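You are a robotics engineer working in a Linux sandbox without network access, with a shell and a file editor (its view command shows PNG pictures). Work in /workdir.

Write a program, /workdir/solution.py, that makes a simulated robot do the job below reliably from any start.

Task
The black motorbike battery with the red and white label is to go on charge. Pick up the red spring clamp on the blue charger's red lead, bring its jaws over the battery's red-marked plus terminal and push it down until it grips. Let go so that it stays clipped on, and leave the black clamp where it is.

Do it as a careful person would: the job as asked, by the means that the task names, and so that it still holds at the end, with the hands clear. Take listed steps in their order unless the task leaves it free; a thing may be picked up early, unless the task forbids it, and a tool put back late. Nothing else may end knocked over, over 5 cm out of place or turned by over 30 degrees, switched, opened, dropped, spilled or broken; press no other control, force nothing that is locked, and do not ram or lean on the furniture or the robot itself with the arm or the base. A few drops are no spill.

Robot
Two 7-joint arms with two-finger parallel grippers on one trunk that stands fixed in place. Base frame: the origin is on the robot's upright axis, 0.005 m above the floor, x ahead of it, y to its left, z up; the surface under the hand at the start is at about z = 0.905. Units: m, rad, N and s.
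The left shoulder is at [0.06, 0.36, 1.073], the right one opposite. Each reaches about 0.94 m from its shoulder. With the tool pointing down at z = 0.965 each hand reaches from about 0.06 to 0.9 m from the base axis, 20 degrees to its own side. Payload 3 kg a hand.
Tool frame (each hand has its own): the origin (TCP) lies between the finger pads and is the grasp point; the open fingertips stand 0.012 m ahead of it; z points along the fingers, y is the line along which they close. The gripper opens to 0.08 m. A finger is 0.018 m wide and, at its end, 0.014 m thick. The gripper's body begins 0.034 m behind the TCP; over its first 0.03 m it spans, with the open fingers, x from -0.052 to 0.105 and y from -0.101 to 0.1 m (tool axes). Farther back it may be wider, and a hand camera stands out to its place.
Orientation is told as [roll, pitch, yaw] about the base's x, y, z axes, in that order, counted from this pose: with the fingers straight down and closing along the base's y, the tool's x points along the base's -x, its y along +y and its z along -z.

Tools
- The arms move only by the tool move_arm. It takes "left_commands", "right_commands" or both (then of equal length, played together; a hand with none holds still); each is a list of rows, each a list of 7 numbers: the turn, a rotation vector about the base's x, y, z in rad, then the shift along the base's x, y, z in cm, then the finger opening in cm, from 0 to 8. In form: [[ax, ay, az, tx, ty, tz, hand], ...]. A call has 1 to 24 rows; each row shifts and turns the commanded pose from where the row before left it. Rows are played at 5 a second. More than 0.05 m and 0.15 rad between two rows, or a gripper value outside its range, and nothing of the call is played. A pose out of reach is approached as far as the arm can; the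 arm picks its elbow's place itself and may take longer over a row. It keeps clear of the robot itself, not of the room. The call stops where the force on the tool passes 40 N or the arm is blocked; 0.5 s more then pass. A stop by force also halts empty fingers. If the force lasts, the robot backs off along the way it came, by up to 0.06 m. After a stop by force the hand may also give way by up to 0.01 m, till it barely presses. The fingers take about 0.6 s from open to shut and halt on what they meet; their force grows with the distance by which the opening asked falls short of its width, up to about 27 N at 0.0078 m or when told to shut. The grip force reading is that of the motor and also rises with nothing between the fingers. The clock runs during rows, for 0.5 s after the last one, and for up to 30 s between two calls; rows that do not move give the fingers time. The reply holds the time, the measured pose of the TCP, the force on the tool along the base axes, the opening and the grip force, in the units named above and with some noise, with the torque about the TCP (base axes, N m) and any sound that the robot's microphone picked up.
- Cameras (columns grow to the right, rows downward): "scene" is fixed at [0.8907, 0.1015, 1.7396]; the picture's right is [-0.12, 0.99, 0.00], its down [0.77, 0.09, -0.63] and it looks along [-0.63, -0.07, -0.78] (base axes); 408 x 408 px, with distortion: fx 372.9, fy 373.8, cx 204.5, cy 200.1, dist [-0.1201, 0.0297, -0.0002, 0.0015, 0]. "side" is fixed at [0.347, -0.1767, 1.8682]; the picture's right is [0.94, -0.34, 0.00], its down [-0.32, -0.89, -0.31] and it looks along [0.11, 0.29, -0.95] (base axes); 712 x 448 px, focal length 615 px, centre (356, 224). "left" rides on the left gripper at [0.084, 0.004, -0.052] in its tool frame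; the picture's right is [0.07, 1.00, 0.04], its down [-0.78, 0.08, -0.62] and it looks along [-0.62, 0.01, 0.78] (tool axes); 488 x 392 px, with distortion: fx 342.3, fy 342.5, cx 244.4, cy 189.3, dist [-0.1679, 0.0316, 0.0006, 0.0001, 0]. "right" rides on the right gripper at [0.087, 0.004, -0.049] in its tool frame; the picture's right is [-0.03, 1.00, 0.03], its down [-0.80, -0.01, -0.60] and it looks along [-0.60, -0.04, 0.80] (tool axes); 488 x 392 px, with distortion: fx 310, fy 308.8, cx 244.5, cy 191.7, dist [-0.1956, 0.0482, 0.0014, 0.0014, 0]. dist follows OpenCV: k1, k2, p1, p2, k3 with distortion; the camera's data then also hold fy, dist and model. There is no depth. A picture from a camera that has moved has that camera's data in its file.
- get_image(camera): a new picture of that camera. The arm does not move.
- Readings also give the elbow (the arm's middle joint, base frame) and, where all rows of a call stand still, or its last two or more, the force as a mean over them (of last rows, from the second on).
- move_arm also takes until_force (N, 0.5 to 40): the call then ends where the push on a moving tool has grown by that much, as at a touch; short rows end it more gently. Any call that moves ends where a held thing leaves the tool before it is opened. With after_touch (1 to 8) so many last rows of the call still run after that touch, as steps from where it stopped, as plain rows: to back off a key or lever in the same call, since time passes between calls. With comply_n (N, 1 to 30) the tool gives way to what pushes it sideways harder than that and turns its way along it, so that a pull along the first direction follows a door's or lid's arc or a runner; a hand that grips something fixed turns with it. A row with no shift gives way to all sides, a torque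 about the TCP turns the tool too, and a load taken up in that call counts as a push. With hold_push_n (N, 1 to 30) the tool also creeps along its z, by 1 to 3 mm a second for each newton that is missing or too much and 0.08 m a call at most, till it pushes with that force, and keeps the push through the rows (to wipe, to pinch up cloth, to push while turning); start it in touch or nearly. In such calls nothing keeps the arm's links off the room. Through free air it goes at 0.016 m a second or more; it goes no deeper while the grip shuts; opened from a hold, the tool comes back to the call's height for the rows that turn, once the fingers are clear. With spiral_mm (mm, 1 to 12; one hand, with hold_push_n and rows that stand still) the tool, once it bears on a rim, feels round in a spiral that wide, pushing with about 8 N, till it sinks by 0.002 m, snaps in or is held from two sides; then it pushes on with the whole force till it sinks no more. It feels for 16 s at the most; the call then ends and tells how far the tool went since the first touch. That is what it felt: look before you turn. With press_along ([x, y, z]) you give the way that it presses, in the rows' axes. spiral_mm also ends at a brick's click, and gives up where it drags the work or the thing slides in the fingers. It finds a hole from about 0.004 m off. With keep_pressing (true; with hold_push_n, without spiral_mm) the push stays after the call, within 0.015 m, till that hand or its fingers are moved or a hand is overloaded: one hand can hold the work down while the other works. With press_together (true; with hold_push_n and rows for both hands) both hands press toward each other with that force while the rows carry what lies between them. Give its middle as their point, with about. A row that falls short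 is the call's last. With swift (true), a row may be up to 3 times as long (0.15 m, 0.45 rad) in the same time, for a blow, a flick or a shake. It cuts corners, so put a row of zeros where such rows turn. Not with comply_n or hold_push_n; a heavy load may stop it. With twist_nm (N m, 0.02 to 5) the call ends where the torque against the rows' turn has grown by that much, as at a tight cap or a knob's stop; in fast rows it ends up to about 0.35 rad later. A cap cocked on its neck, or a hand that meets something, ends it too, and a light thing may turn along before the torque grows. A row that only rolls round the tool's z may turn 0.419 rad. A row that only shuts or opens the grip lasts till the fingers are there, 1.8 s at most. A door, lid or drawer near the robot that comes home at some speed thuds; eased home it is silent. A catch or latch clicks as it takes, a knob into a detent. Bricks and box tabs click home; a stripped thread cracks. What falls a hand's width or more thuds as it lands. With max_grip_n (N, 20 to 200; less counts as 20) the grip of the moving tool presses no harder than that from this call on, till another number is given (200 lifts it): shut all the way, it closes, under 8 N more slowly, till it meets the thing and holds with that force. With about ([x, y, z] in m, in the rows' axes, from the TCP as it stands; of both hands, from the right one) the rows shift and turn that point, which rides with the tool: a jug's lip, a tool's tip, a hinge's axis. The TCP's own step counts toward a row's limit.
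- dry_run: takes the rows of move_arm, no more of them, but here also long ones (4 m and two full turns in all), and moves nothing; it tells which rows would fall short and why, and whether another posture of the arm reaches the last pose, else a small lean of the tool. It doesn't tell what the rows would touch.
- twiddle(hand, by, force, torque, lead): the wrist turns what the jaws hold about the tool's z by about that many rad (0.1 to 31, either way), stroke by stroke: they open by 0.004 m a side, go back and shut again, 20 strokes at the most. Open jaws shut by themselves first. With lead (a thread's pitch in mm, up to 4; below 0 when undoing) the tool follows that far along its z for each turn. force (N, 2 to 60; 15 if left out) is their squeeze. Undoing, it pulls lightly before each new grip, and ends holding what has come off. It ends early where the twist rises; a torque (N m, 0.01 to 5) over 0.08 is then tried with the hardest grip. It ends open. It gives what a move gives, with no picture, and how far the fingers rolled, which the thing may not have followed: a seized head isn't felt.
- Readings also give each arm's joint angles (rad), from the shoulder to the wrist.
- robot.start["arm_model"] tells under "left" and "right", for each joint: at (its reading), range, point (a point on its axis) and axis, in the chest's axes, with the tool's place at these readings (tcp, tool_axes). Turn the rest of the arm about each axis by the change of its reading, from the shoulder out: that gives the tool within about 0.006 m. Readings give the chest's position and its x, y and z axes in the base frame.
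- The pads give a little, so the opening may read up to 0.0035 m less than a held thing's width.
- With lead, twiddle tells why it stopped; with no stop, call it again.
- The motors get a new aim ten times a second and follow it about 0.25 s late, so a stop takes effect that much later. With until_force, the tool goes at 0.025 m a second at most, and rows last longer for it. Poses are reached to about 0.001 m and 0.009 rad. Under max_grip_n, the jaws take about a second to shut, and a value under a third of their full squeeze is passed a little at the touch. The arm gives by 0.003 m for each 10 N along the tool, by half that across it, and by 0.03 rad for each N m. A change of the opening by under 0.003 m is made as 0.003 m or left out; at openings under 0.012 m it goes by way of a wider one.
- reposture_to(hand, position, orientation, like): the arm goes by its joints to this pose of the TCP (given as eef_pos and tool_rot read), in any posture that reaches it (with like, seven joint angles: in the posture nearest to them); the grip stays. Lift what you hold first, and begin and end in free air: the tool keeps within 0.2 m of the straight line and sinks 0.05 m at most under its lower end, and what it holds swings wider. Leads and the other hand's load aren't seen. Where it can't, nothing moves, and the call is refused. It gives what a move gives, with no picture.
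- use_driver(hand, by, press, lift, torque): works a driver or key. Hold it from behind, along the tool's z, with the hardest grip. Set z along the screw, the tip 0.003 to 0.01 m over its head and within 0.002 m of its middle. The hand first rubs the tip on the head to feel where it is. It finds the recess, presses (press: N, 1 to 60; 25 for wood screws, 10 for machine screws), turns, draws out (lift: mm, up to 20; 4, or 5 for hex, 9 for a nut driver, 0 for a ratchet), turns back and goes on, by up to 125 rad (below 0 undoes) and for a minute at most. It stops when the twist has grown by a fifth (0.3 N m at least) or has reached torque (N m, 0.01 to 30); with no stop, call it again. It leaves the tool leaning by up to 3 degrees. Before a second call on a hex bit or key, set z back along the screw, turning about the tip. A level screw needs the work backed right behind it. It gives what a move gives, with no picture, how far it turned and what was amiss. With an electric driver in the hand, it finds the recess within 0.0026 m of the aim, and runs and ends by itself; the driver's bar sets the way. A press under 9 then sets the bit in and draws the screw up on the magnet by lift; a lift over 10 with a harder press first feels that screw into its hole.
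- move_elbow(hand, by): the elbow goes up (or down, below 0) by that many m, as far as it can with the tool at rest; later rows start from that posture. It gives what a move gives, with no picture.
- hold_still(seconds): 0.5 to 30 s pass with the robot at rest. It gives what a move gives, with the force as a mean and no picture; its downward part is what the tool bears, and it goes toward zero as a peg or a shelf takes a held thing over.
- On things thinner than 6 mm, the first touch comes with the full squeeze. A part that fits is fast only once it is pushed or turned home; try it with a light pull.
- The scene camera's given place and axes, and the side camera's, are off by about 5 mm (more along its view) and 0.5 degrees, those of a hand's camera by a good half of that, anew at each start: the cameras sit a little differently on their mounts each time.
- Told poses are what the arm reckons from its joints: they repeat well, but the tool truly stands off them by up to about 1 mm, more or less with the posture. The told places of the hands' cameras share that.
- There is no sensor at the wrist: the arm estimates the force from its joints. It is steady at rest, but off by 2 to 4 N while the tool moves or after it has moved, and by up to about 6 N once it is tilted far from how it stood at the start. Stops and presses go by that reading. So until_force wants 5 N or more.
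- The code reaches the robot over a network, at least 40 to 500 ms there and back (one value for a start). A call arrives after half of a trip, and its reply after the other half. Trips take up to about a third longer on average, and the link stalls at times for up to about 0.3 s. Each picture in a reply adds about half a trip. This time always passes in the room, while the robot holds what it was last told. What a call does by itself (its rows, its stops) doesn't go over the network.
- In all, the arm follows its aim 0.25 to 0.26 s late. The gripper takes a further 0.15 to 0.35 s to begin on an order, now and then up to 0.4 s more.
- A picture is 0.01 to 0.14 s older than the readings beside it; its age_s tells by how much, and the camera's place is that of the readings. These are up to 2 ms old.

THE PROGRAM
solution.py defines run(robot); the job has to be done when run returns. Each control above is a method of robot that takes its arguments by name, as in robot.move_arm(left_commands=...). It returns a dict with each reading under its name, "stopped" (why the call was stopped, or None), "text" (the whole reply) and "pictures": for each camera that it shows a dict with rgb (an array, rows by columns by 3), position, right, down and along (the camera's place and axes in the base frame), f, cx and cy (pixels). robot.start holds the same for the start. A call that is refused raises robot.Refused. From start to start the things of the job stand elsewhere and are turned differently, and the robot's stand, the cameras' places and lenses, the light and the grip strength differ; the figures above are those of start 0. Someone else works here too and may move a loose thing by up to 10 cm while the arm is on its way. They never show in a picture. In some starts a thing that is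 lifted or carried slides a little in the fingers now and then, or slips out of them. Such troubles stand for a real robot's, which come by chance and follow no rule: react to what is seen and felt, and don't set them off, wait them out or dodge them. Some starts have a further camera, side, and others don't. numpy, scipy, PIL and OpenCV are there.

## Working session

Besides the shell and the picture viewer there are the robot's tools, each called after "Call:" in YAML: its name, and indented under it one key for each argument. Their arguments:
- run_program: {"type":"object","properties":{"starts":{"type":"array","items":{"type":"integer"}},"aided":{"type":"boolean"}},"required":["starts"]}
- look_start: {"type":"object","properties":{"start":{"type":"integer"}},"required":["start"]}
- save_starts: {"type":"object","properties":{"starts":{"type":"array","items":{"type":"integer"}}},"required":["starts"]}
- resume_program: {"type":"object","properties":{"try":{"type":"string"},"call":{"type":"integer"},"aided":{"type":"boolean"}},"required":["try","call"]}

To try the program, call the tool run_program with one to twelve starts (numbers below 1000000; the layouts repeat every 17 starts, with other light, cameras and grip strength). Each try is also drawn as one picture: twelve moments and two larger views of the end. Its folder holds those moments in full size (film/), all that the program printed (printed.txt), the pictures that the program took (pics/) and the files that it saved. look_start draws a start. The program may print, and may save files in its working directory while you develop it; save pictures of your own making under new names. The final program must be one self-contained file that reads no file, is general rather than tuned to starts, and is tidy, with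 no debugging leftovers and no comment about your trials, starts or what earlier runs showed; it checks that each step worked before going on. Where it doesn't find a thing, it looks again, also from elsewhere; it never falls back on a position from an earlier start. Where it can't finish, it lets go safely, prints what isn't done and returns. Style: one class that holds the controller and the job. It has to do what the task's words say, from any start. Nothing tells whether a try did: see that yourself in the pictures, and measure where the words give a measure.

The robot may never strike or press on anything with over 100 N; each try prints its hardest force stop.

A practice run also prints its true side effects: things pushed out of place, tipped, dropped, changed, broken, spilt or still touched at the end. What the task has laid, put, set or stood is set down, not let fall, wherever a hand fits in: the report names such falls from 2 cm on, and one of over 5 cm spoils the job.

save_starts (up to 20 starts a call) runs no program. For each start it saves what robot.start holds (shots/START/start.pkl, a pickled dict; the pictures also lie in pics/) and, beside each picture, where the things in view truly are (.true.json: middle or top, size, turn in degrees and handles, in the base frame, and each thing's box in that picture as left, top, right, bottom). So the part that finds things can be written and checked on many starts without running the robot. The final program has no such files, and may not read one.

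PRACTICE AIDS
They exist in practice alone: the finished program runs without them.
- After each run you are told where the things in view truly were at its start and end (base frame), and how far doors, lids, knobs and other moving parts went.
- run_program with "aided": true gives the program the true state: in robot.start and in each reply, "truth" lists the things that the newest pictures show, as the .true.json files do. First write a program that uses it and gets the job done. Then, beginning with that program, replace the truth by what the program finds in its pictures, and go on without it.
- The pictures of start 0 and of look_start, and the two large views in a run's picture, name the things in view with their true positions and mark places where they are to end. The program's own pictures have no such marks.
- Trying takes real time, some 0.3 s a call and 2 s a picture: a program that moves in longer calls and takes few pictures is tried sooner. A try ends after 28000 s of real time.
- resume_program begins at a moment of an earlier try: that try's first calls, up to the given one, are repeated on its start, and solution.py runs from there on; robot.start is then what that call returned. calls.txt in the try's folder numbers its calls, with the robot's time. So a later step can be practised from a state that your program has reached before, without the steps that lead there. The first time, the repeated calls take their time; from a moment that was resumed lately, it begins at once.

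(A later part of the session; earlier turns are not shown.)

View /workdir/dev/ov_scene0.png

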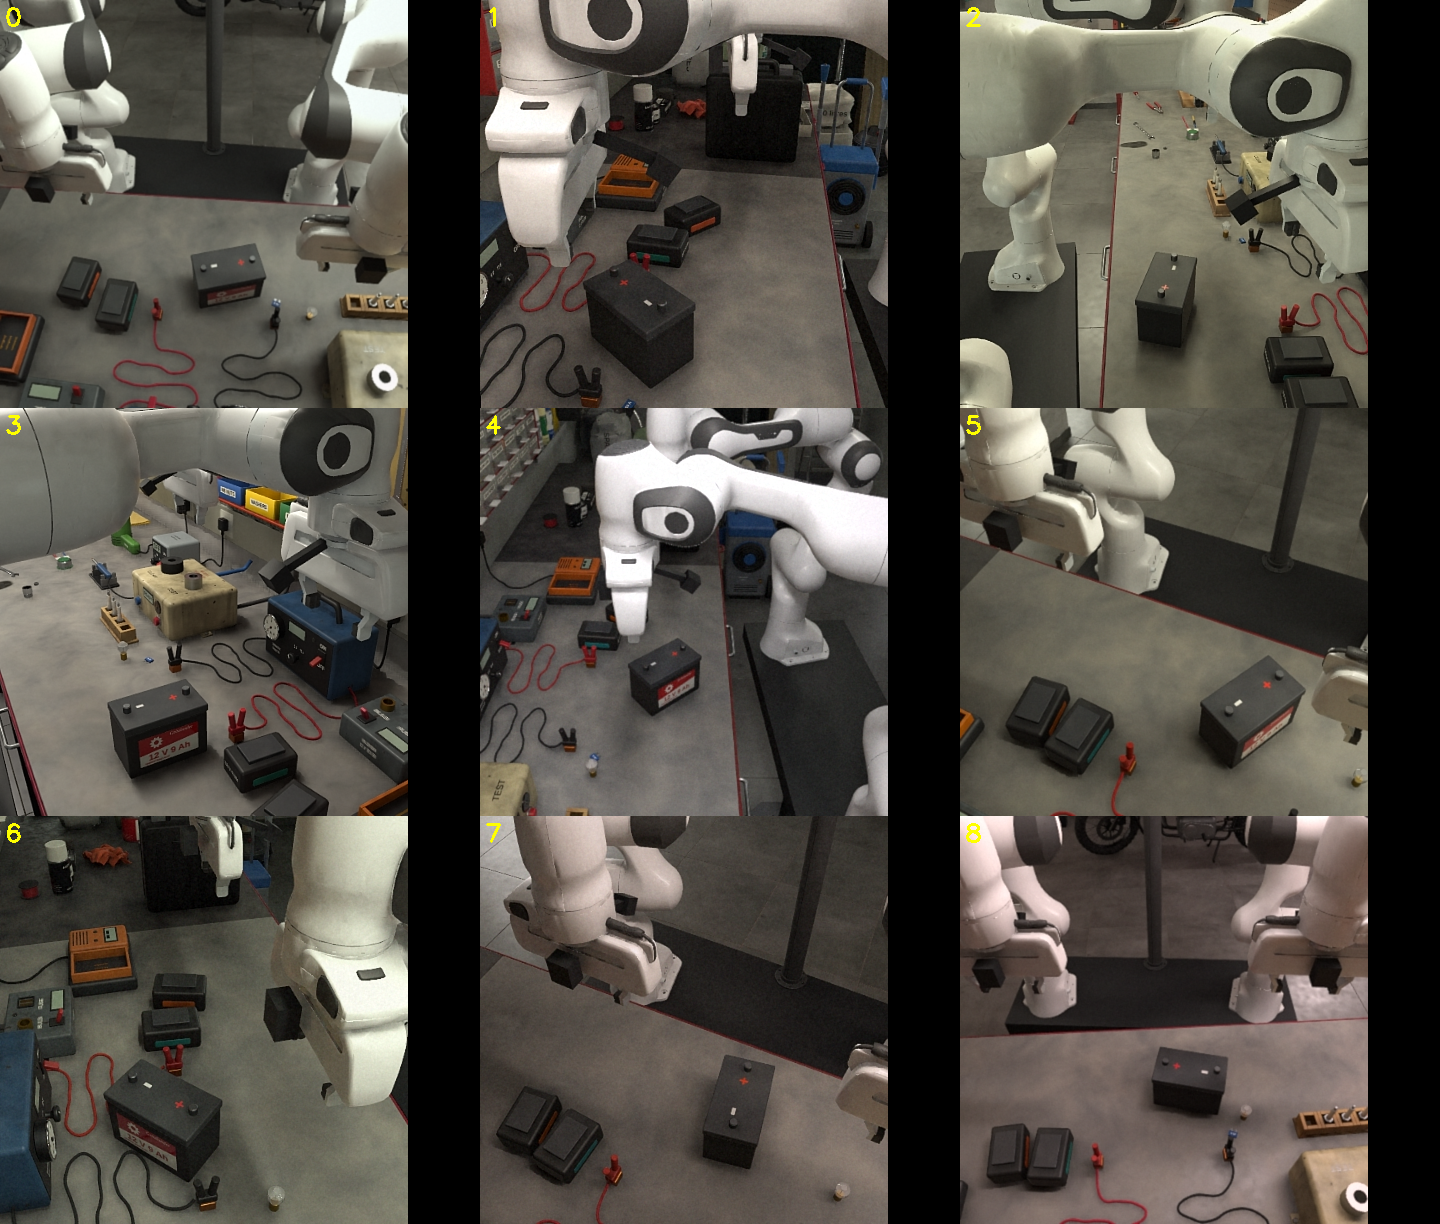

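View /workdir/dev/ov_scene1.png

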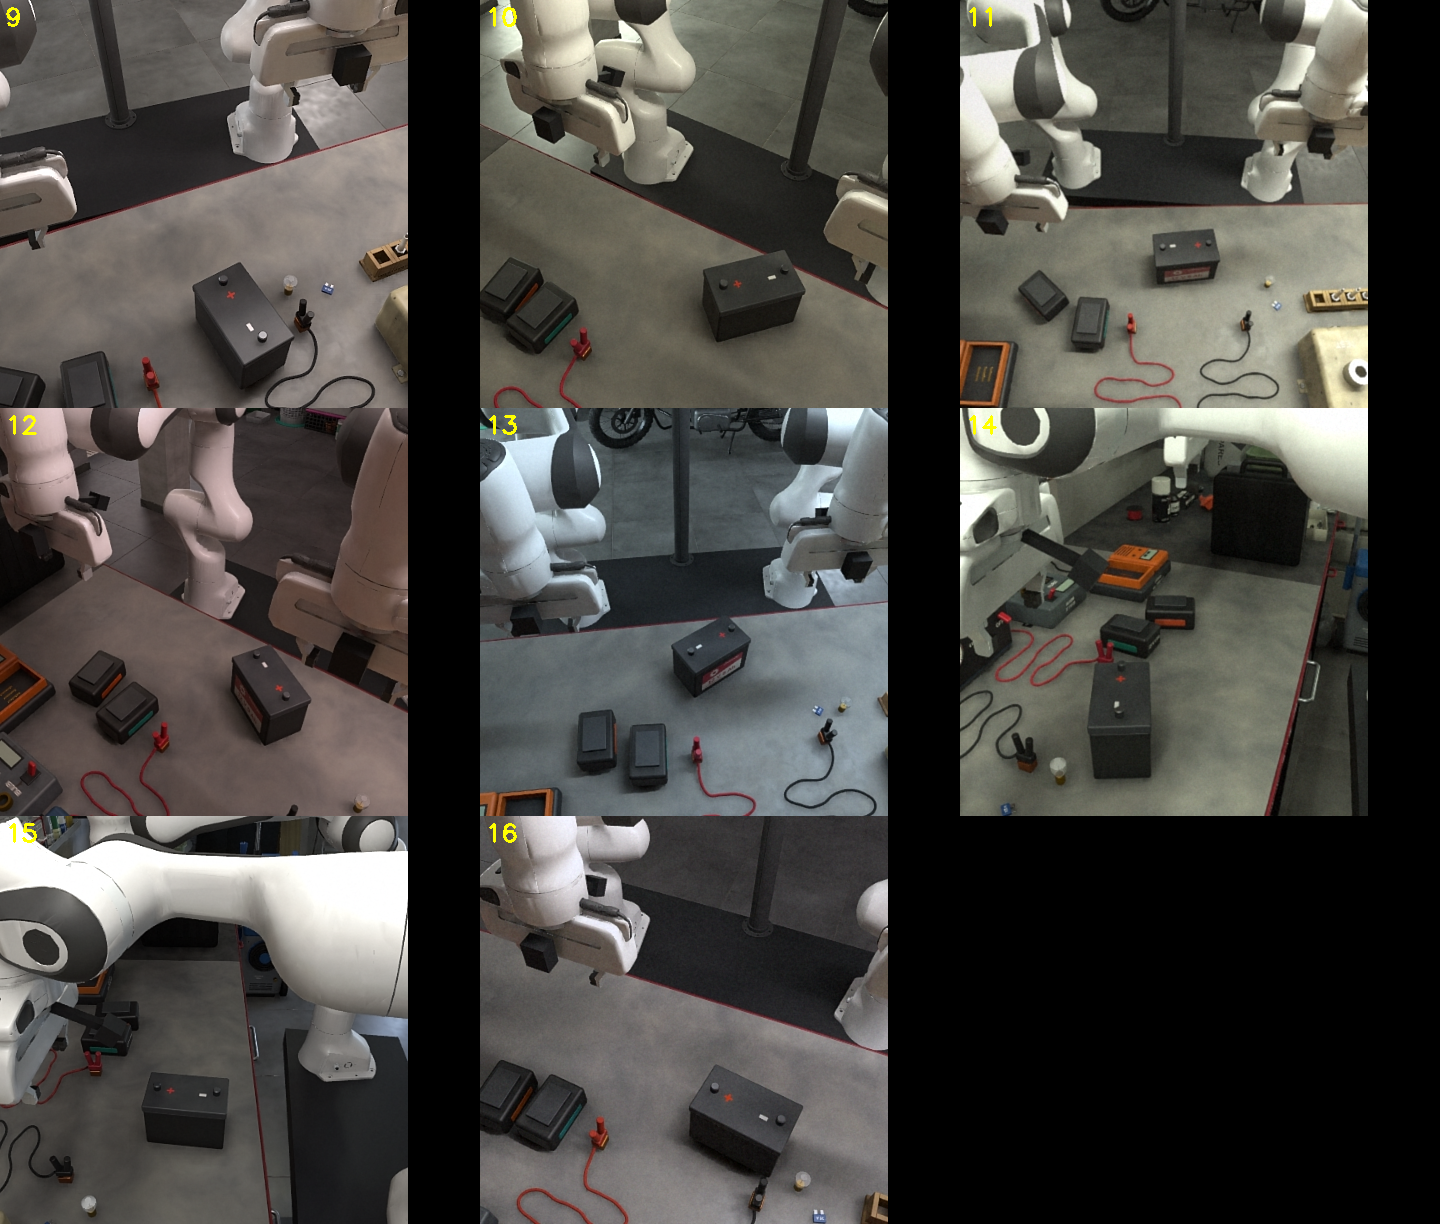

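View /workdir/dev/ov_right0.png

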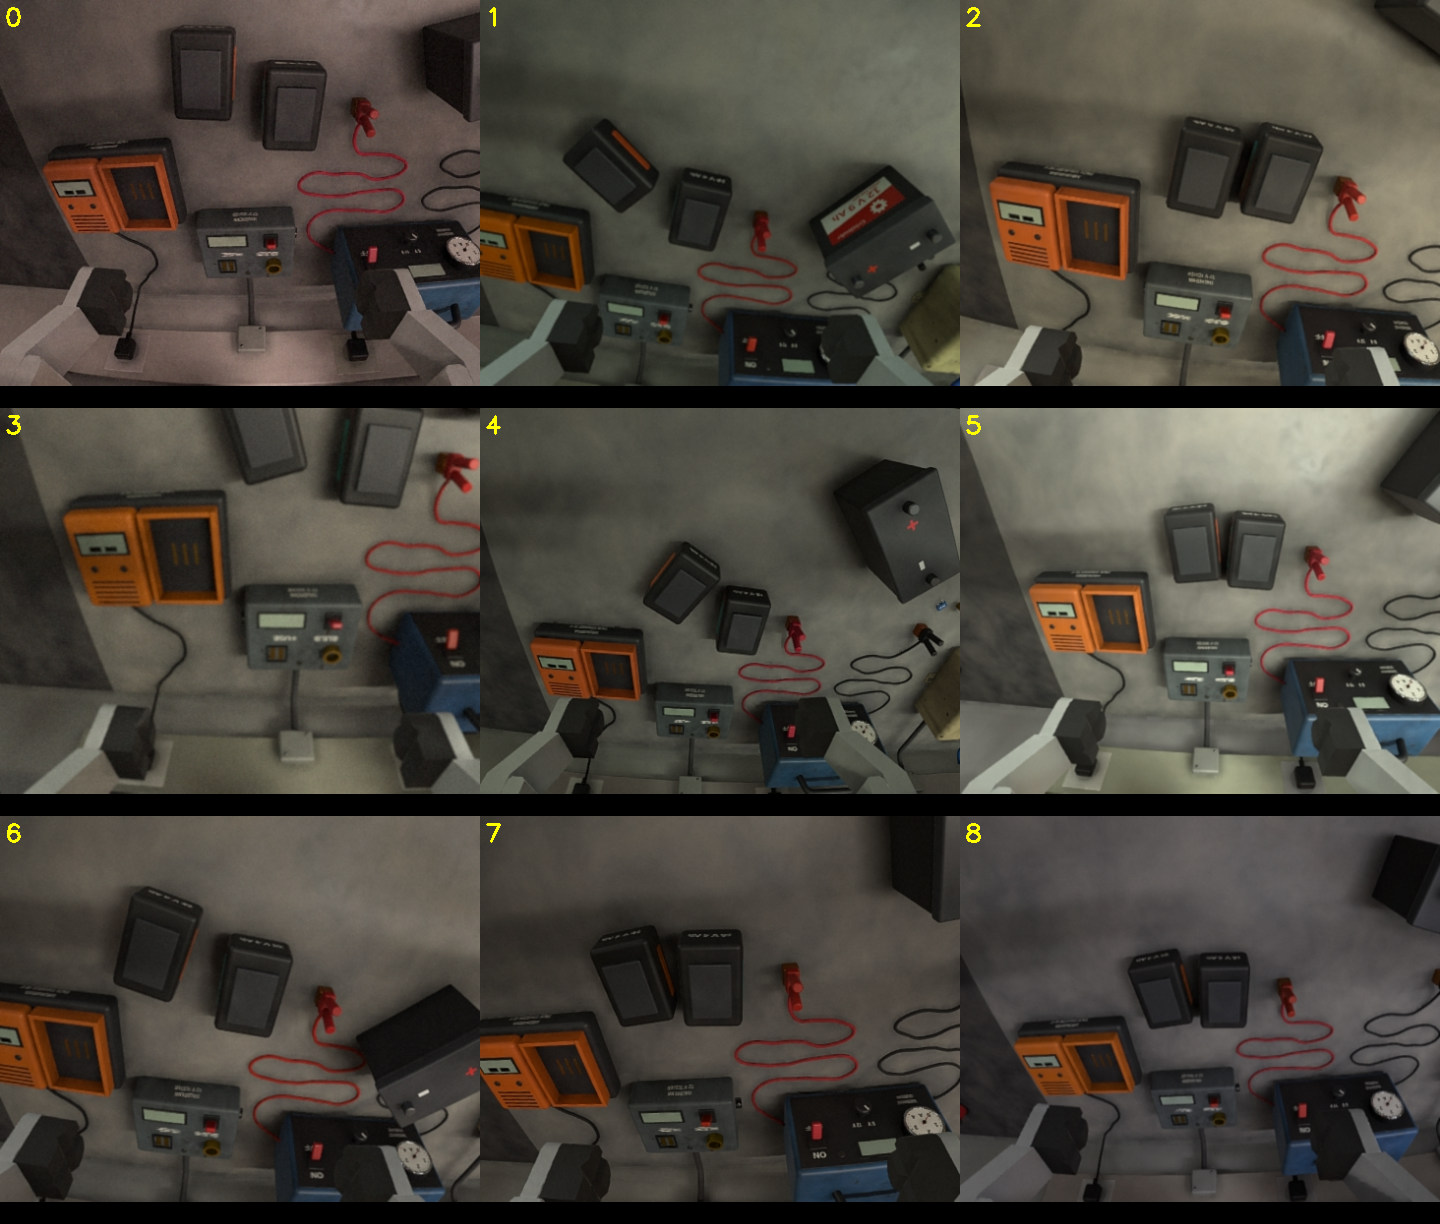

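```bash
cd /workdir && python3 -c "
import pickle,cv2,numpy as np,json
from PIL import Image
ims=[]
for s,c in [(3,'scene'),(2,'scene'),(10,'scene'),(16,'scene'),(0,'right'),(16,'right'),(10,'right'),(7,'right')]:
    d=pickle.load(open(f'shots/{s}/start.pkl','rb'))['pictures'][c]['rgb']
    t=json.load(open(f'shots/{s}/pics/000_{c}.true.json'))['things']
    b=[x['box'] for x in t if x['name']=='red charging clamp' and 'box' in x]
    b=b[0] if b else [228,300,248,335]
    x=(b[0]+b[2])//2;y=(b[1]+b[3])//2
    ims.append(cv2.resize(cv2.getRectSubPix(d,(70,70),(x,y)),None,fx=5,fy=5,interpolation=cv2.INTER_CUBIC))
Image.fromarray(np.vstack([np.hstack(ims[:4]),np.hstack(ims[4:])])).save('dev/z.png')
"
```

```text
(no output)
```

View /workdir/dev/z.png

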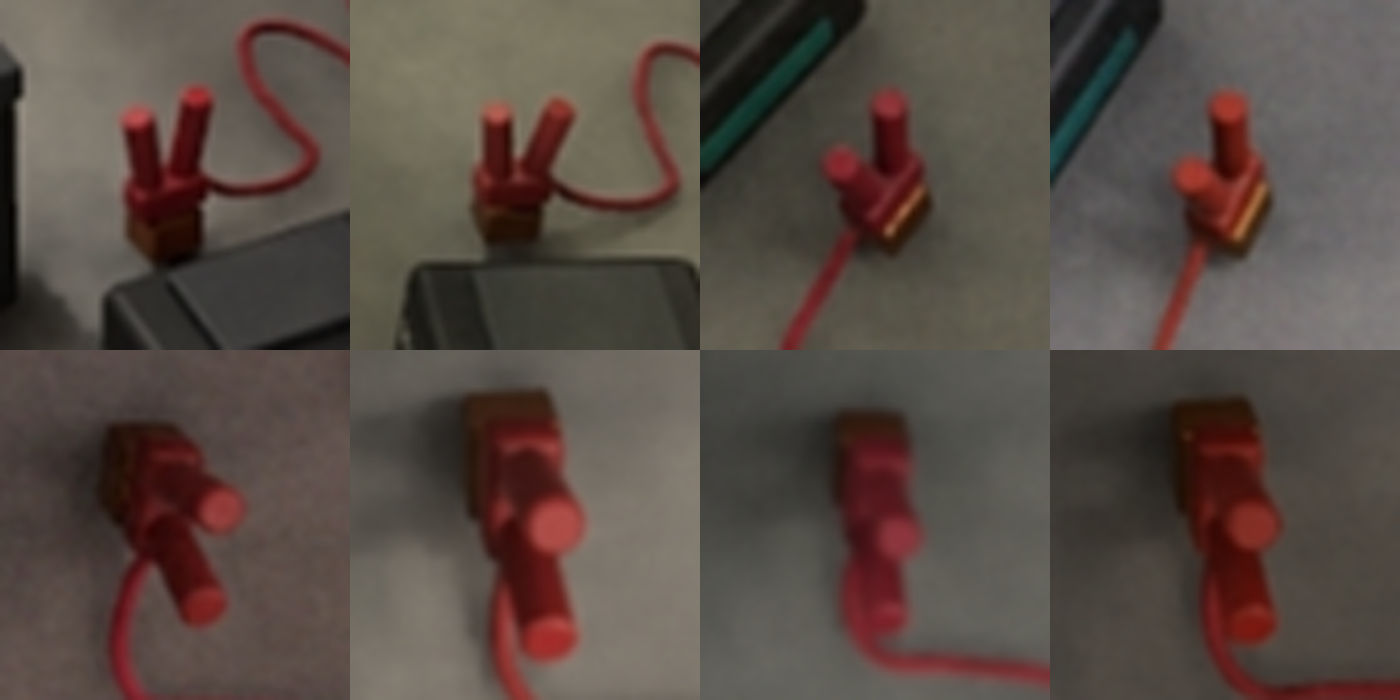

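```bash
cd /workdir && cat > dev/base.py <<'E'
import numpy as np, cv2, pickle, time
from scipy.spatial.transform import Rotation as Rot
R0=np.diag([-1.,1,-1])
def rpy(r,p,y): return Rot.from_euler('xyz',[r,p,y]).as_matrix()@R0
class B:
    def __init__(s,robot):
        s.r=robot; s.st=dict(robot.start); s.grip={h:(8.0 if robot.start[h+'_finger_gap']>0.03 else 0) for h in('left','right')}; s.log=[]
    def pose(s,h): return np.array(s.st[h+'_eef_pos']),rpy(*s.st[h+'_tool_rot'])
    def truth(s,name,rep=None):
        for t in (rep or s.st).get('truth',[]):
            if t['name']==name: return t
    def go(s,h,p,R=None,grip=None,step=0.04,**kw):
        p0,R1=s.pose(h)
        if R is None: R=R1
        if grip is not None: s.grip[h]=grip
        rv=Rot.from_matrix(R@R1.T).as_rotvec(); d=np.array(p)-p0
        n=int(max(1,np.ceil(np.linalg.norm(d)/step),np.ceil(np.linalg.norm(rv)/0.12)))
        rows=[[*(rv/n),*(d/n*100),s.grip[h]]]*n
        rows=[list(map(float,r)) for r in rows]
        for i in range(0,n,24):
            rep=s.r.move_arm(**{h+'_commands':rows[i:i+24]},**kw); s.st.update(rep)
            if rep['stopped']: print('STOP',rep['stopped']); break
        return rep
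    def snap(s,c,tag):
        rep=s.r.get_image(camera=c)
        s.log.append(dict(tag=tag,cam=c,pic=rep['pictures'][c],truth=rep.get('truth'),st={k:v for k,v in s.st.items() if k not in('pictures','truth','arm_model')}))
        return rep
    def save(s): pickle.dump(s.log,open('log.pkl','wb'))
E
cat dev/base.py > solution.py; cat >> solution.py <<'E'
def run(robot):
    b=B(robot); print([m for m in dir(robot) if not m.startswith('_')])
    print(robot.start['truth'] if not isinstance(robot.start['truth'],list) else len(robot.start['truth']))
    c=b.truth('red charging clamp'); bt=b.truth('motorbike battery')
    C=np.array(c['centre']); z0=c['foot_top_z'][0]
    rep=b.go('left',[0.5,0.42,1.25])
    print(rep.keys(), list(rep['pictures'])); print(rep['text'])
    b.go('right',[C[0],C[1],z0+0.25]); rep=b.snap('right','c25'); print(rep.keys(),rep['text'])
    b.go('right',[C[0],C[1],z0+0.16]); b.snap('right','c16')
    b.go('right',[C[0],C[1],z0+0.11]); b.snap('right','c11')
    b.go('right',[C[0],C[1],z0+0.11],rpy(0,0,0.8)); b.snap('right','c11y')
    b.go('right',[C[0],C[1],z0+0.11],rpy(0,0,1.57)); b.snap('right','c11yy')
    b.go('right',[C[0],C[1],z0+0.07],rpy(0,0,1.57)); b.snap('right','c07yy')
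    b.go('right',[C[0],C[1],z0+0.25],rpy(0,0,1.57))
    b.go('right',[C[0],C[1],z0+0.25],rpy(0,0,0))
    a=np.radians(bt['yaw']); T=np.array(bt['centre'])+0.055*np.array([np.cos(a),np.sin(a),0]); zt=bt['foot_top_z'][1]
    b.go('right',[T[0]-0.03,T[1]-0.05,zt+0.14]); b.snap('right','t14')
    b.go('right',[T[0],T[1],zt+0.07]); b.snap('right','t07')
    b.go('right',[T[0],T[1],zt+0.03]); b.snap('right','t03')
    b.go('right',[T[0],T[1],zt+0.03],rpy(0,0,1.2)); b.snap('right','t03y')
    b.save()
E
```

```text
(no output)
```

Call:
run_program:
  starts: [0]
  aided: true

```text
start 0: the program ran to its end; ended at 23 s after 23 calls; force stops 0; side effects: none; picture: runs/002_start0/film.png
truly, at the start (base frame, m): motorbike battery middle [0.491, 0.099, 0.967], turned 108.0 degrees; tail light bulb middle [0.55, 0.297, 0.928], turned -133.0 degrees; black charging clamp middle [0.574, 0.216, 0.937], turned -88.0 degrees; spark test button middle [0.6, 0.397, 0.941], slid to -0.0 (shut 0.0, open 0.005); used spark plug middle [0.516, 0.439, 0.953], turned -88.0 degrees; battery pack middle [0.532, -0.257, 0.934], turned -94.0 degrees; battery pack middle [0.577, -0.149, 0.934], turned -92.0 degrees; fuse middle [0.52, 0.221, 0.907], turned -110.0 degrees; new spark plug middle [0.514, 0.479, 0.953], turned -88.0 degrees; spark plug stand middle [0.515, 0.459, 0.924], turned -88.0 degrees; red charging clamp middle [0.584, -0.053, 0.937], turned -88.0 degrees; plug blast button middle [0.595, 0.527, 0.945], slid to -0.0 (shut 0.0, open 0.005); open parts bin middle [0.936, 0.214, 1.22], turned -88.0 degrees; black charging lead middle [0.725, 0.19, 0.909]; sooty spark plug middle [0.513, 0.519, 0.953], turned -88.0 degrees; tester switch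 middle [0.783, -0.171, 0.975], turned to -0.0 degrees (shut 0.0, open 50.0)
truly, at the end (base frame, m): motorbike battery middle [0.491, 0.099, 0.967], turned 108.0 degrees; black charging clamp middle [0.574, 0.216, 0.937], turned -88.0 degrees; fuse middle [0.52, 0.221, 0.907], turned -110.0 degrees; tail light bulb middle [0.55, 0.297, 0.928], turned -133.0 degrees; red charging clamp middle [0.584, -0.053, 0.937], turned -88.0 degrees; black charging lead middle [0.725, 0.19, 0.909]; spark test button middle [0.6, 0.397, 0.941], slid to -0.0 (shut 0.0, open 0.005); used spark plug middle [0.516, 0.439, 0.953], turned -88.0 degrees; new spark plug middle [0.514, 0.479, 0.953], turned -88.0 degrees; sooty spark plug middle [0.513, 0.519, 0.953], turned -88.0 degrees; socket drawer middle [0.395, 0.29, 0.77], slid to 0.0 (shut 0.0, open 0.416); spark plug stand middle [0.515, 0.459, 0.924], turned -88.0 degrees; charger voltage dial middle [0.784, 0.059, 0.965], turned to 0.0 degrees (shut 0.0, open 60.0); plug blast button middle [0.595, 0.527, 0.945], slid to -0.0 (shut 0.0, open 0.005); battery pack middle [0.577, -0.149, 0.934], turned -92.0 degrees; red charging lead middle [0.733, -0.034, 0.909]
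truly, parts that move: spark test button slides from 0 (shut) to 5 (open) mm: -0 at the start, -0 to -0 on the way, -0 at the end; plug blast button slides from 0 (shut) to 5 (open) mm: -0 at the start, -0 to -0 on the way, -0 at the end; tester switch turns from 0 (shut) to 50 (open) degrees: -0 at the start, -0 to -0 on the way, -0 at the end; battery charger switch turns from 0 (shut) to 50 (open) degrees: -0 at the start, -0 to -0 on the way, -0 at the end; charger voltage dial turns from 0 (shut) to 60 (open) degrees: 0 at the start, 0 to 0 on the way, 0 at the end; socket drawer slides from 0 (shut) to 416 (open) mm: 0 at the start, 0 to 0 on the way, 0 at the end
['Refused', 'start']
16
dict_keys(['stopped', 'text', 'time_s', 'left_eef_pos', 'left_tool_rot', 'left_wrist_force', 'left_wrist_torque', 'left_finger_gap', 'left_gripper_force', 'left_joint angles', 'left_elbow', 'right_eef_pos', 'right_tool_rot', 'right_wrist_force', 'right_wrist_torque', 'right_finger_gap', 'right_gripper_force', 'right_joint angles', 'right_elbow', "left joints allow a turn about the tool's z of", 'chest position', 'chest axes', 'truth', 'pictures']) []
time_s: 1.4
left_eef_pos: [0.4996, 0.4198, 1.2503]
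left_tool_rot: [-0.002, -0.002, 0.0]
left_wrist_force: [-0.1, -1.0, 1.1]
left_wrist_torque: [-0.07, -0.07, 0.0]
left_finger_gap: 0.08
left_gripper_force: 0.1
left_joint angles: [-0.014, -0.36, -0.099, 1.988, -0.033, 1.51, -0.105]
left_elbow: [0.0257, 0.368, 1.398]
right_eef_pos: [0.518, -0.2025, 1.2515]
right_tool_rot: [0.0, 0.0, 0.0]
right_wrist_force: [1.0, 0.9, 1.4]
right_wrist_torque: [-0.07, 0.02, 0.13]
right_finger_gap: 0.08
right_gripper_force: 0.0
right_joint angles: [0.171, -0.234, 0.138, 1.862, 0.031, 1.511, 0.304]
right_elbow: [0.064, -0.348, 1.3991]
left joints allow a turn about the tool's z of: [4.538, -2.269]
chest position: [0.0002, -0.0002, 1.073]
chest axes: [[1.0, 0.0, -0.0001], [0.0, 1.0, 0.0002], [0.0001, -0.0002, 1.0]]
dict_keys(['stopped', 'text', 'taken', 'truth', 'pictures']) taken
```

```bash
cd /workdir; ls runs/002_start0 runs/002_start0/*/ ; cat runs/002_start0/calls.txt | cut -c1-200; cat > dev/mont.py <<'E'
import sys,pickle,cv2,numpy as np,glob
from PIL import Image
def mont(ims,cols,out,labels=None):
    h=max(i.shape[0] for i in ims);w=max(i.shape[1] for i in ims)
    rows=-(-len(ims)//cols); M=np.zeros((rows*h,cols*w,3),np.uint8)
    for k,i in enumerate(ims):
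        y,x=k//cols*h,k%cols*w
        M[y:y+i.shape[0],x:x+i.shape[1]]=i if i.ndim==3 else i[...,None]
        if labels: cv2.putText(M,str(labels[k]),(x+4,y+16),0,0.5,(255,255,0),1)
    Image.fromarray(M).save(out)
if __name__=='__main__':
    L=pickle.load(open(glob.glob(sys.argv[1]+'/**/log.pkl',recursive=True)[0],'rb'))
    if len(sys.argv)>2: L=[l for l in L if l['tag'] in sys.argv[2:]]
    mont([l['pic']['rgb'] for l in L],3 if len(L)<10 else 4,'dev/z.png',[l['tag'] for l in L])
E
python3 dev/mont.py runs/002_start0
```

```text
runs/002_start0:
calls.txt
film
film.png
log.pkl
pics
printed.txt
solution.py

runs/002_start0/film/:
00_0s.png
01_0s.png
02_6s.png
03_6s.png
04_11s.png
05_11s.png
06_16s.png
07_16s.png
08_23s.png
09_23s.png
10_23s.png
11_23s.png

runs/002_start0/pics/:
000_left.json
000_left.png
000_right.json
000_right.png
000_scene.json
000_scene.png
000_side.json
000_side.png
003_right.json
003_right.png
005_right.json
005_right.png
008_right.json
008_right.png
010_right.json
010_right.png
012_right.json
012_right.png
015_right.json
015_right.png
020_right.json
020_right.png
022_right.json
022_right.png
024_right.json
024_right.png
027_right.json
027_right.png
1 1.4 s move_arm
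2 3.1 s move_arm
3 3.2 s get_image
4 4.4 s move_arm
5 4.5 s get_image
6 5.5 s move_arm
7 5.6 s get_image
8 7.7 s move_arm
9 7.8 s get_image
10 9.8 s move_arm
11 9.9 s get_image
12 10.9 s move_arm
13 11.0 s get_image
14 12.6 s move_arm
15 16.0 s move_arm
16 17.8 s move_arm
17 17.9 s get_image
18 19.3 s move_arm
19 19.4 s get_image
20 20.4 s move_arm
21 20.5 s get_image
22 23.1 s move_arm
23 23.2 s get_image
```

View /workdir/dev/z.png

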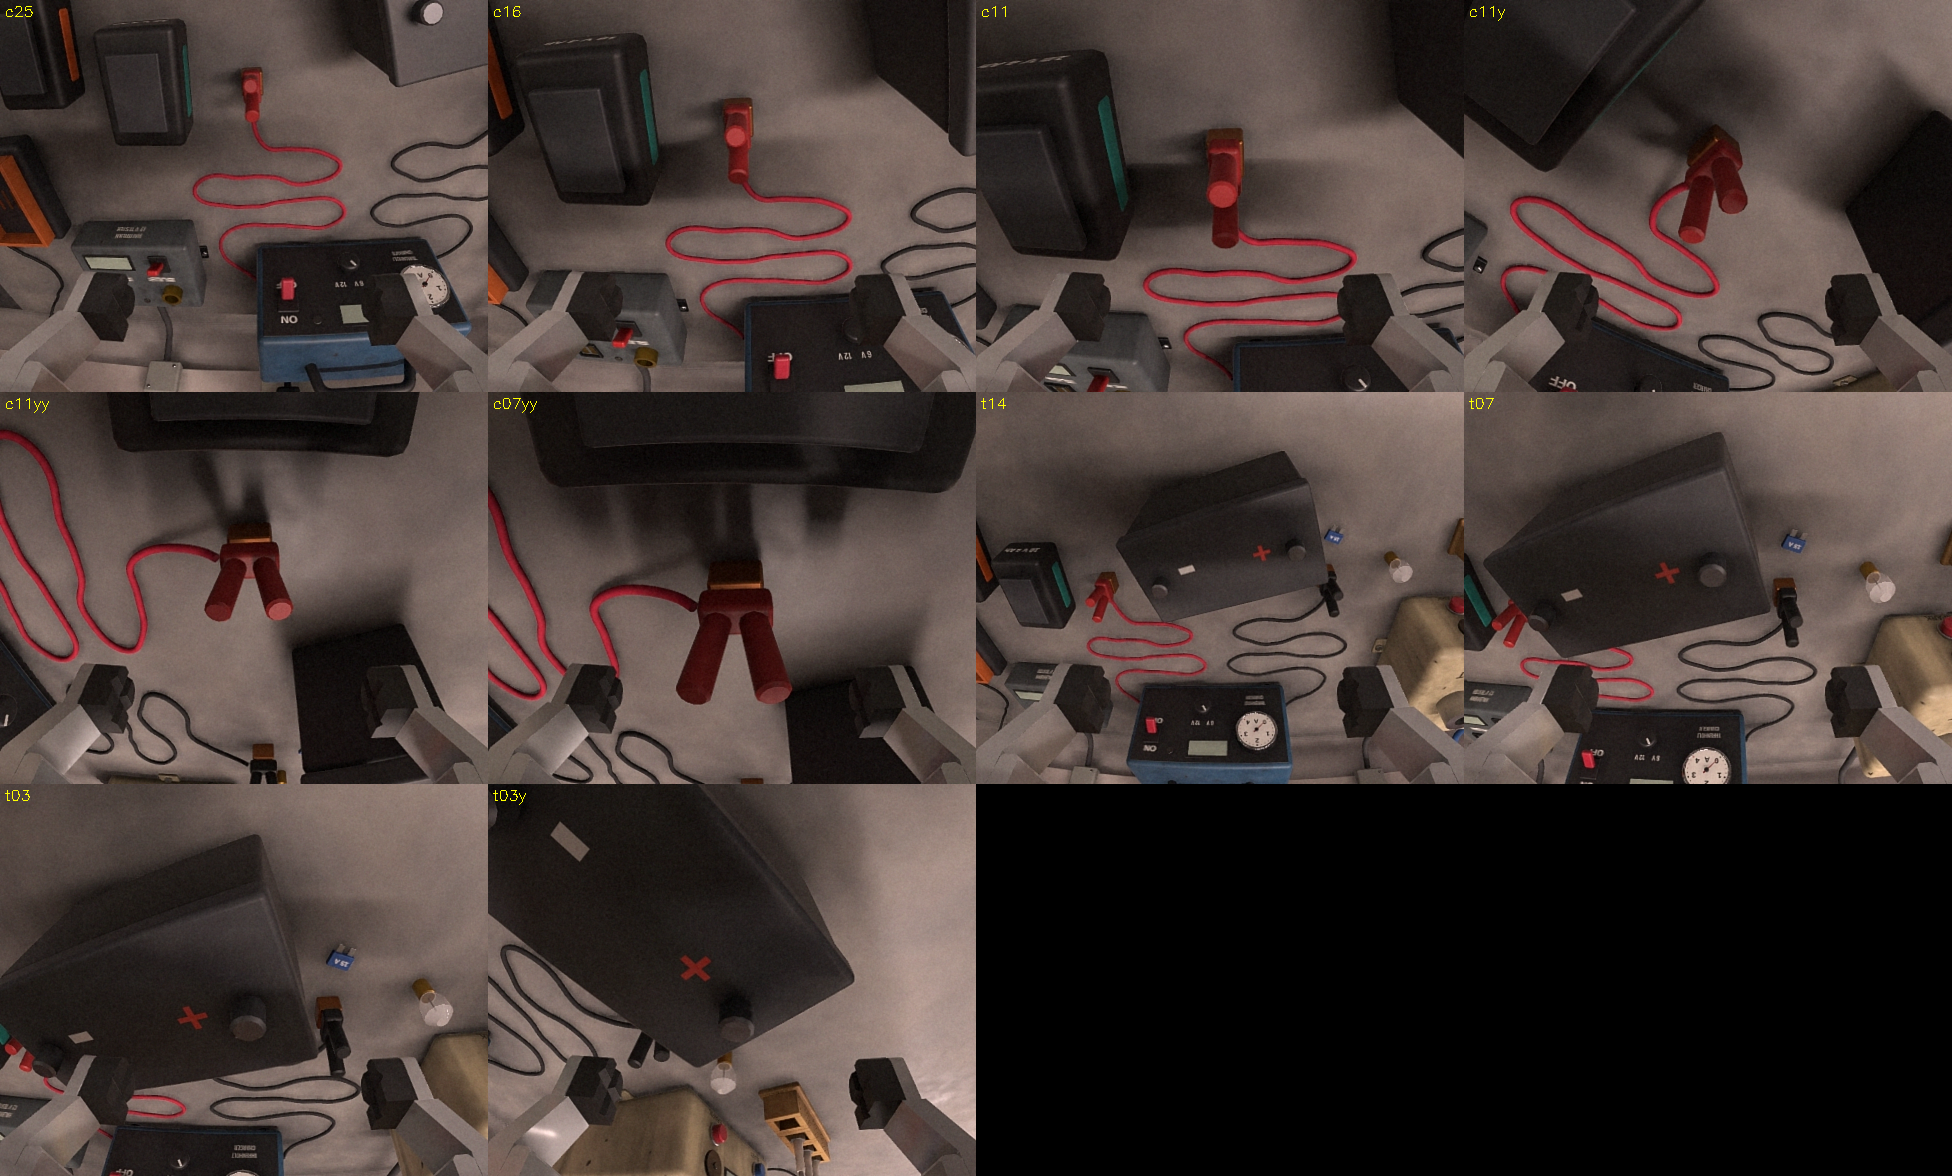

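```bash
cd /workdir && cat > dev/geo.py <<'E'
import numpy as np,cv2,pickle,glob
from PIL import Image
from mont import mont
class Cam:
    def __init__(s,p):
        s.rgb=p['rgb'];s.o=np.array(p['position'],float)
        R=np.array([p['right'],p['down'],p['along']],float);u,_,v=np.linalg.svd(R);s.R=u@v
        s.K=np.array([[p['f'],0,p['cx']],[0,p.get('fy',p['f']),p['cy']],[0,0,1.]]);s.d=np.array(p.get('dist',np.zeros(5)),float)
    def proj(s,P):
        P=np.asarray(P,float).reshape(-1,3)
        return cv2.projectPoints((P-s.o)@s.R.T,np.zeros(3),np.zeros(3),s.K,s.d)[0][:,0]
    def ray(s,uv):
        n=cv2.undistortPointsIter(np.asarray(uv,float).reshape(-1,1,2),s.K,s.d,None,None,(3,50,1e-9))[:,0]
        r=np.c_[n,np.ones(len(n))]@s.R; return r/np.linalg.norm(r,axis=1)[:,None]
    def onz(s,uv,z):
        r=s.ray(uv);return s.o+r*((z-s.o[2])/r[:,2])[:,None]
def tri(cs,uvs):
    A=np.zeros((3,3));b=np.zeros(3)
    for c,uv in zip(cs,uvs):
        r=c.ray(uv)[0];M=np.eye(3)-np.outer(r,r);A+=M;b+=M@c.o
    P=np.linalg.solve(A,b);return P,[ (c.proj(P)[0]-uv).round(1).tolist() for c,uv in zip(cs,uvs)]
def load(d): return pickle.load(open(glob.glob(d+'/log.pkl')[0],'rb'))
def crop(im,c,half,k,gamma=0.6,grid=10):
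    x0,y0=int(c[0])-half,int(c[1])-half
    M=np.array([[k,0,(-x0+.5)*k-.5],[0,k,(-y0+.5)*k-.5]],float)
    o=cv2.warpAffine(im,M,(2*half*k,2*half*k),flags=cv2.INTER_CUBIC)
    o=(255*(o/255.)**gamma).astype(np.uint8)
    if grid:
        for x in range(-(-x0//grid)*grid,x0+2*half,grid):
            X=int((x-x0+.5)*k);cv2.line(o,(X,0),(X,8),(0,255,0));cv2.putText(o,str(x),(X-10,o.shape[0]-4),0,.33,(0,255,0))
            for y in range(-(-y0//grid)*grid,y0+2*half,grid):
                Y=int((y-y0+.5)*k);cv2.circle(o,(X,Y),1,(0,255,0),-1);cv2.putText(o,str(y),(0,Y+3),0,.33,(0,255,0))
    return o,M
E
cd dev && python3 -c "
from geo import *
L={l['tag']:l for l in load('../runs/002_start0')}
print(L['c25']['pic'].keys())
ims=[crop(L[t]['pic']['rgb'],c,h,k)[0] for t,c,h,k in [('c11',(250,187),75,4),('c11y',(245,185),75,4),('c07yy',(246,240),75,4),('t07',(230,180),50,6),('t03',(222,232),50,6),('t03y',(230,215),50,6)]]
mont(ims,3,'z.png')
"
```

```text
dict_keys(['position', 'right', 'down', 'along', 'f', 'cx', 'cy', 'fy', 'dist', 'model', 'age_s', 'rgb'])
```

View /workdir/dev/z.png

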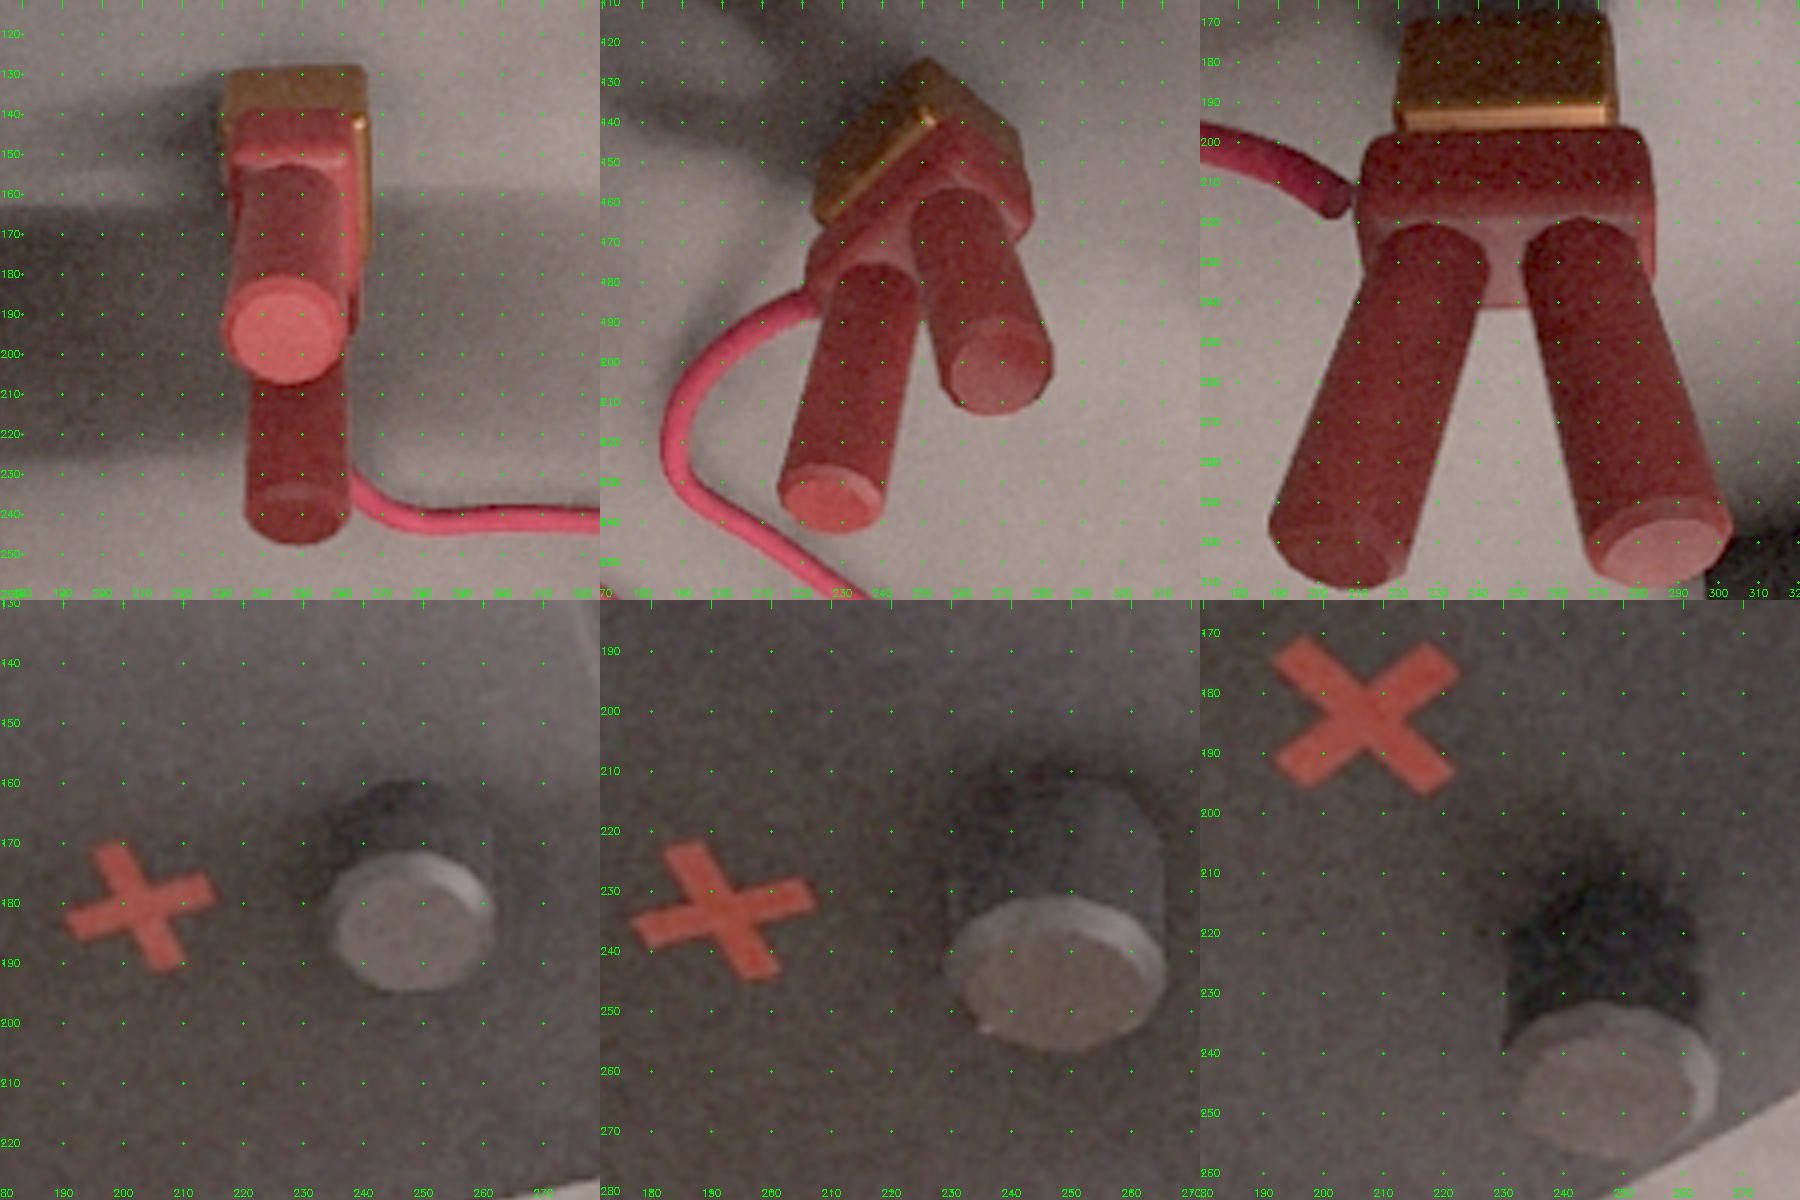

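```bash
cd /workdir/dev && python3 -c "
from geo import *
np.set_printoptions(precision=4,suppress=True)
L={l['tag']:Cam(l['pic']) for l in load('../runs/002_start0')}
cs=[L[t] for t in('t07','t03','t03y')]
P,e=tri(cs,[(202.5,180.5),(192.2,233.2),(207,183.5)]);print('plus',P,e)
T,e=tri(cs,[(247.5,185),(247.5,246.5),(246.5,248)]);print('post',T,e,np.linalg.norm((P-T)[:2]))
print('post dia',np.linalg.norm(np.diff(L['t03'].onz([(229.3,243),(265.7,243)],T[2]-.001),axis=0)))
print('plus len',np.linalg.norm(np.diff(L['t03'].onz([(177.5,237),(206.8,230.2)],P[2]),axis=0)),np.linalg.norm(np.diff(L['t03'].onz([(176.5,234.3),(178.5,239.5)],P[2]),axis=0)))
M,e=tri([L['t07'],L['t03'],L['t03y'],L['t14']],[(108,203),(80,253),(82,57),(211,178)]);print('minus',M,e,np.linalg.norm(P-M))
cs=[L[t] for t in('c11','c11y','c07yy')]
A,e=tri(cs,[(245.5,195),(267.5,202.5),(286,302.5)]);print('h1',A,e)
B,e=tri(cs,[(248.5,241.5),(227.5,235.5),(204.5,304.5)]);print('h2',B,e,np.linalg.norm(A-B))
print('hd',np.linalg.norm(np.diff(L['c11'].onz([(230,194),(261,194)],A[2]-.001),axis=0)))
c=L['c07yy']
print('jaw bottom',c.onz([(221,168),(272,167)],.905))
c=L['c11']
print('jaw bottom',c.onz([(231,128.5),(265,127.5)],.905))
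print(L['c11y'].onz([(251,123.5)],.905))
"

```

```text
plus [0.481  0.1269 1.0142] [[0.4, -0.5], [-0.5, 0.2], [-0.4, 0.3]]
post [0.4747 0.1511 1.0277] [[0.3, -0.1], [-0.3, 0.4], [0.1, -0.3]] 0.025041873775753416
post dia 0.013734004344230687
plus len 0.014080909167635287 0.003232605505423716
minus [0.4959 0.0685 1.015 ] [[-0.1, -0.5], [0.5, 0.6], [-0.6, 2.2], [-0.8, -0.7]] 0.060275884080030644
h1 [ 0.5713 -0.0541  0.9687] [[-0.4, 0.4], [0.8, 0.1], [-0.3, -0.4]]
h2 [ 0.5966 -0.0532  0.9691] [[0.3, -0.1], [-0.7, 0.5], [0.9, -0.5]] 0.025334054768732437
hd 0.012121972246787387
jaw bottom [[ 0.5965 -0.0635  0.905 ]
 [ 0.5733 -0.0636  0.905 ]]
jaw bottom [[ 0.5729 -0.0639  0.905 ]
 [ 0.5725 -0.0448  0.905 ]]
[[ 0.5732 -0.063   0.905 ]]
```

```bash
cd /workdir && cat dev/base.py > solution.py; cat >> solution.py <<'E'
def show(b,tag,rep):
    c=b.truth('red charging clamp',rep)
    print(tag,'t',rep.get('time_s'),rep.get('stopped'),b.st['right_eef_pos'],b.st['right_tool_rot'],'F',b.st['right_wrist_force'],b.st['right_wrist_torque'],'gap',b.st['right_finger_gap'],b.st['right_gripper_force'],c and (c['centre'],c['yaw'],c['tilt'],c['foot_top_z']),{k:v for k,v in rep.items() if not k.startswith(('left','right','chest','truth','pic','text','time','stopped'))})
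def run(robot):
    b=B(robot)
    c=b.truth('red charging clamp'); bt=b.truth('motorbike battery')
    C=np.array(c['centre']); z0=c['foot_top_z'][0]
    b.go('left',[0.5,0.42,1.25])
    R=rpy(0,0,np.radians(c['yaw']+90))
    b.go('right',[C[0],C[1],z0+0.11],R,grip=4)
    show(b,'down',b.go('right',[C[0],C[1],z0+0.038],R,step=.02)); b.snap('right','pre')
    show(b,'shut',robot.move_arm(right_commands=[[0,0,0,0,0,0,0]]*3)); b.grip['right']=0
    rep=robot.hold_still(seconds=0.5); b.st.update(rep); show(b,'held',b.snap('right','held'))
    show(b,'up',b.go('right',[C[0],C[1],z0+0.2],R,step=.02)); show(b,'',b.snap('right','up'))
    a=np.radians(bt['yaw']); T=np.array(bt['centre'])+0.055*np.array([np.cos(a),np.sin(a),0]); zt=bt['foot_top_z'][1]
    show(b,'over',b.go('right',[T[0],T[1],z0+0.2],R,step=.02)); show(b,'',b.snap('right','over'))
    show(b,'over',b.go('right',[T[0],T[1],zt+0.038+0.006],R,step=.02)); show(b,'',b.snap('right','over2'))
    for i in range(14):
        rep=robot.move_arm(right_commands=[[0,0,0,0,0,-.2,0],[0]*7,[0]*7]); b.st.update(rep); show(b,'push%d'%i,rep)
        if rep['right_wrist_force'][2]>28: break
    print(rep['text'])
    show(b,'',b.snap('right','in')); b.snap('scene','in')
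    rep=robot.move_arm(right_commands=[[0,0,0,0,0,0,4]]*2); b.grip['right']=4; b.st.update(rep); show(b,'open',rep)
    show(b,'up',b.go('right',[T[0],T[1],z0+0.22],R,step=.02)); show(b,'',b.snap('right','end'))
    show(b,'up',b.go('right',[T[0],T[1],z0+0.20],rpy(0,0,1.4),step=.02)); show(b,'',b.snap('right','end2'))
    b.save()
E
```

```text
(no output)
```

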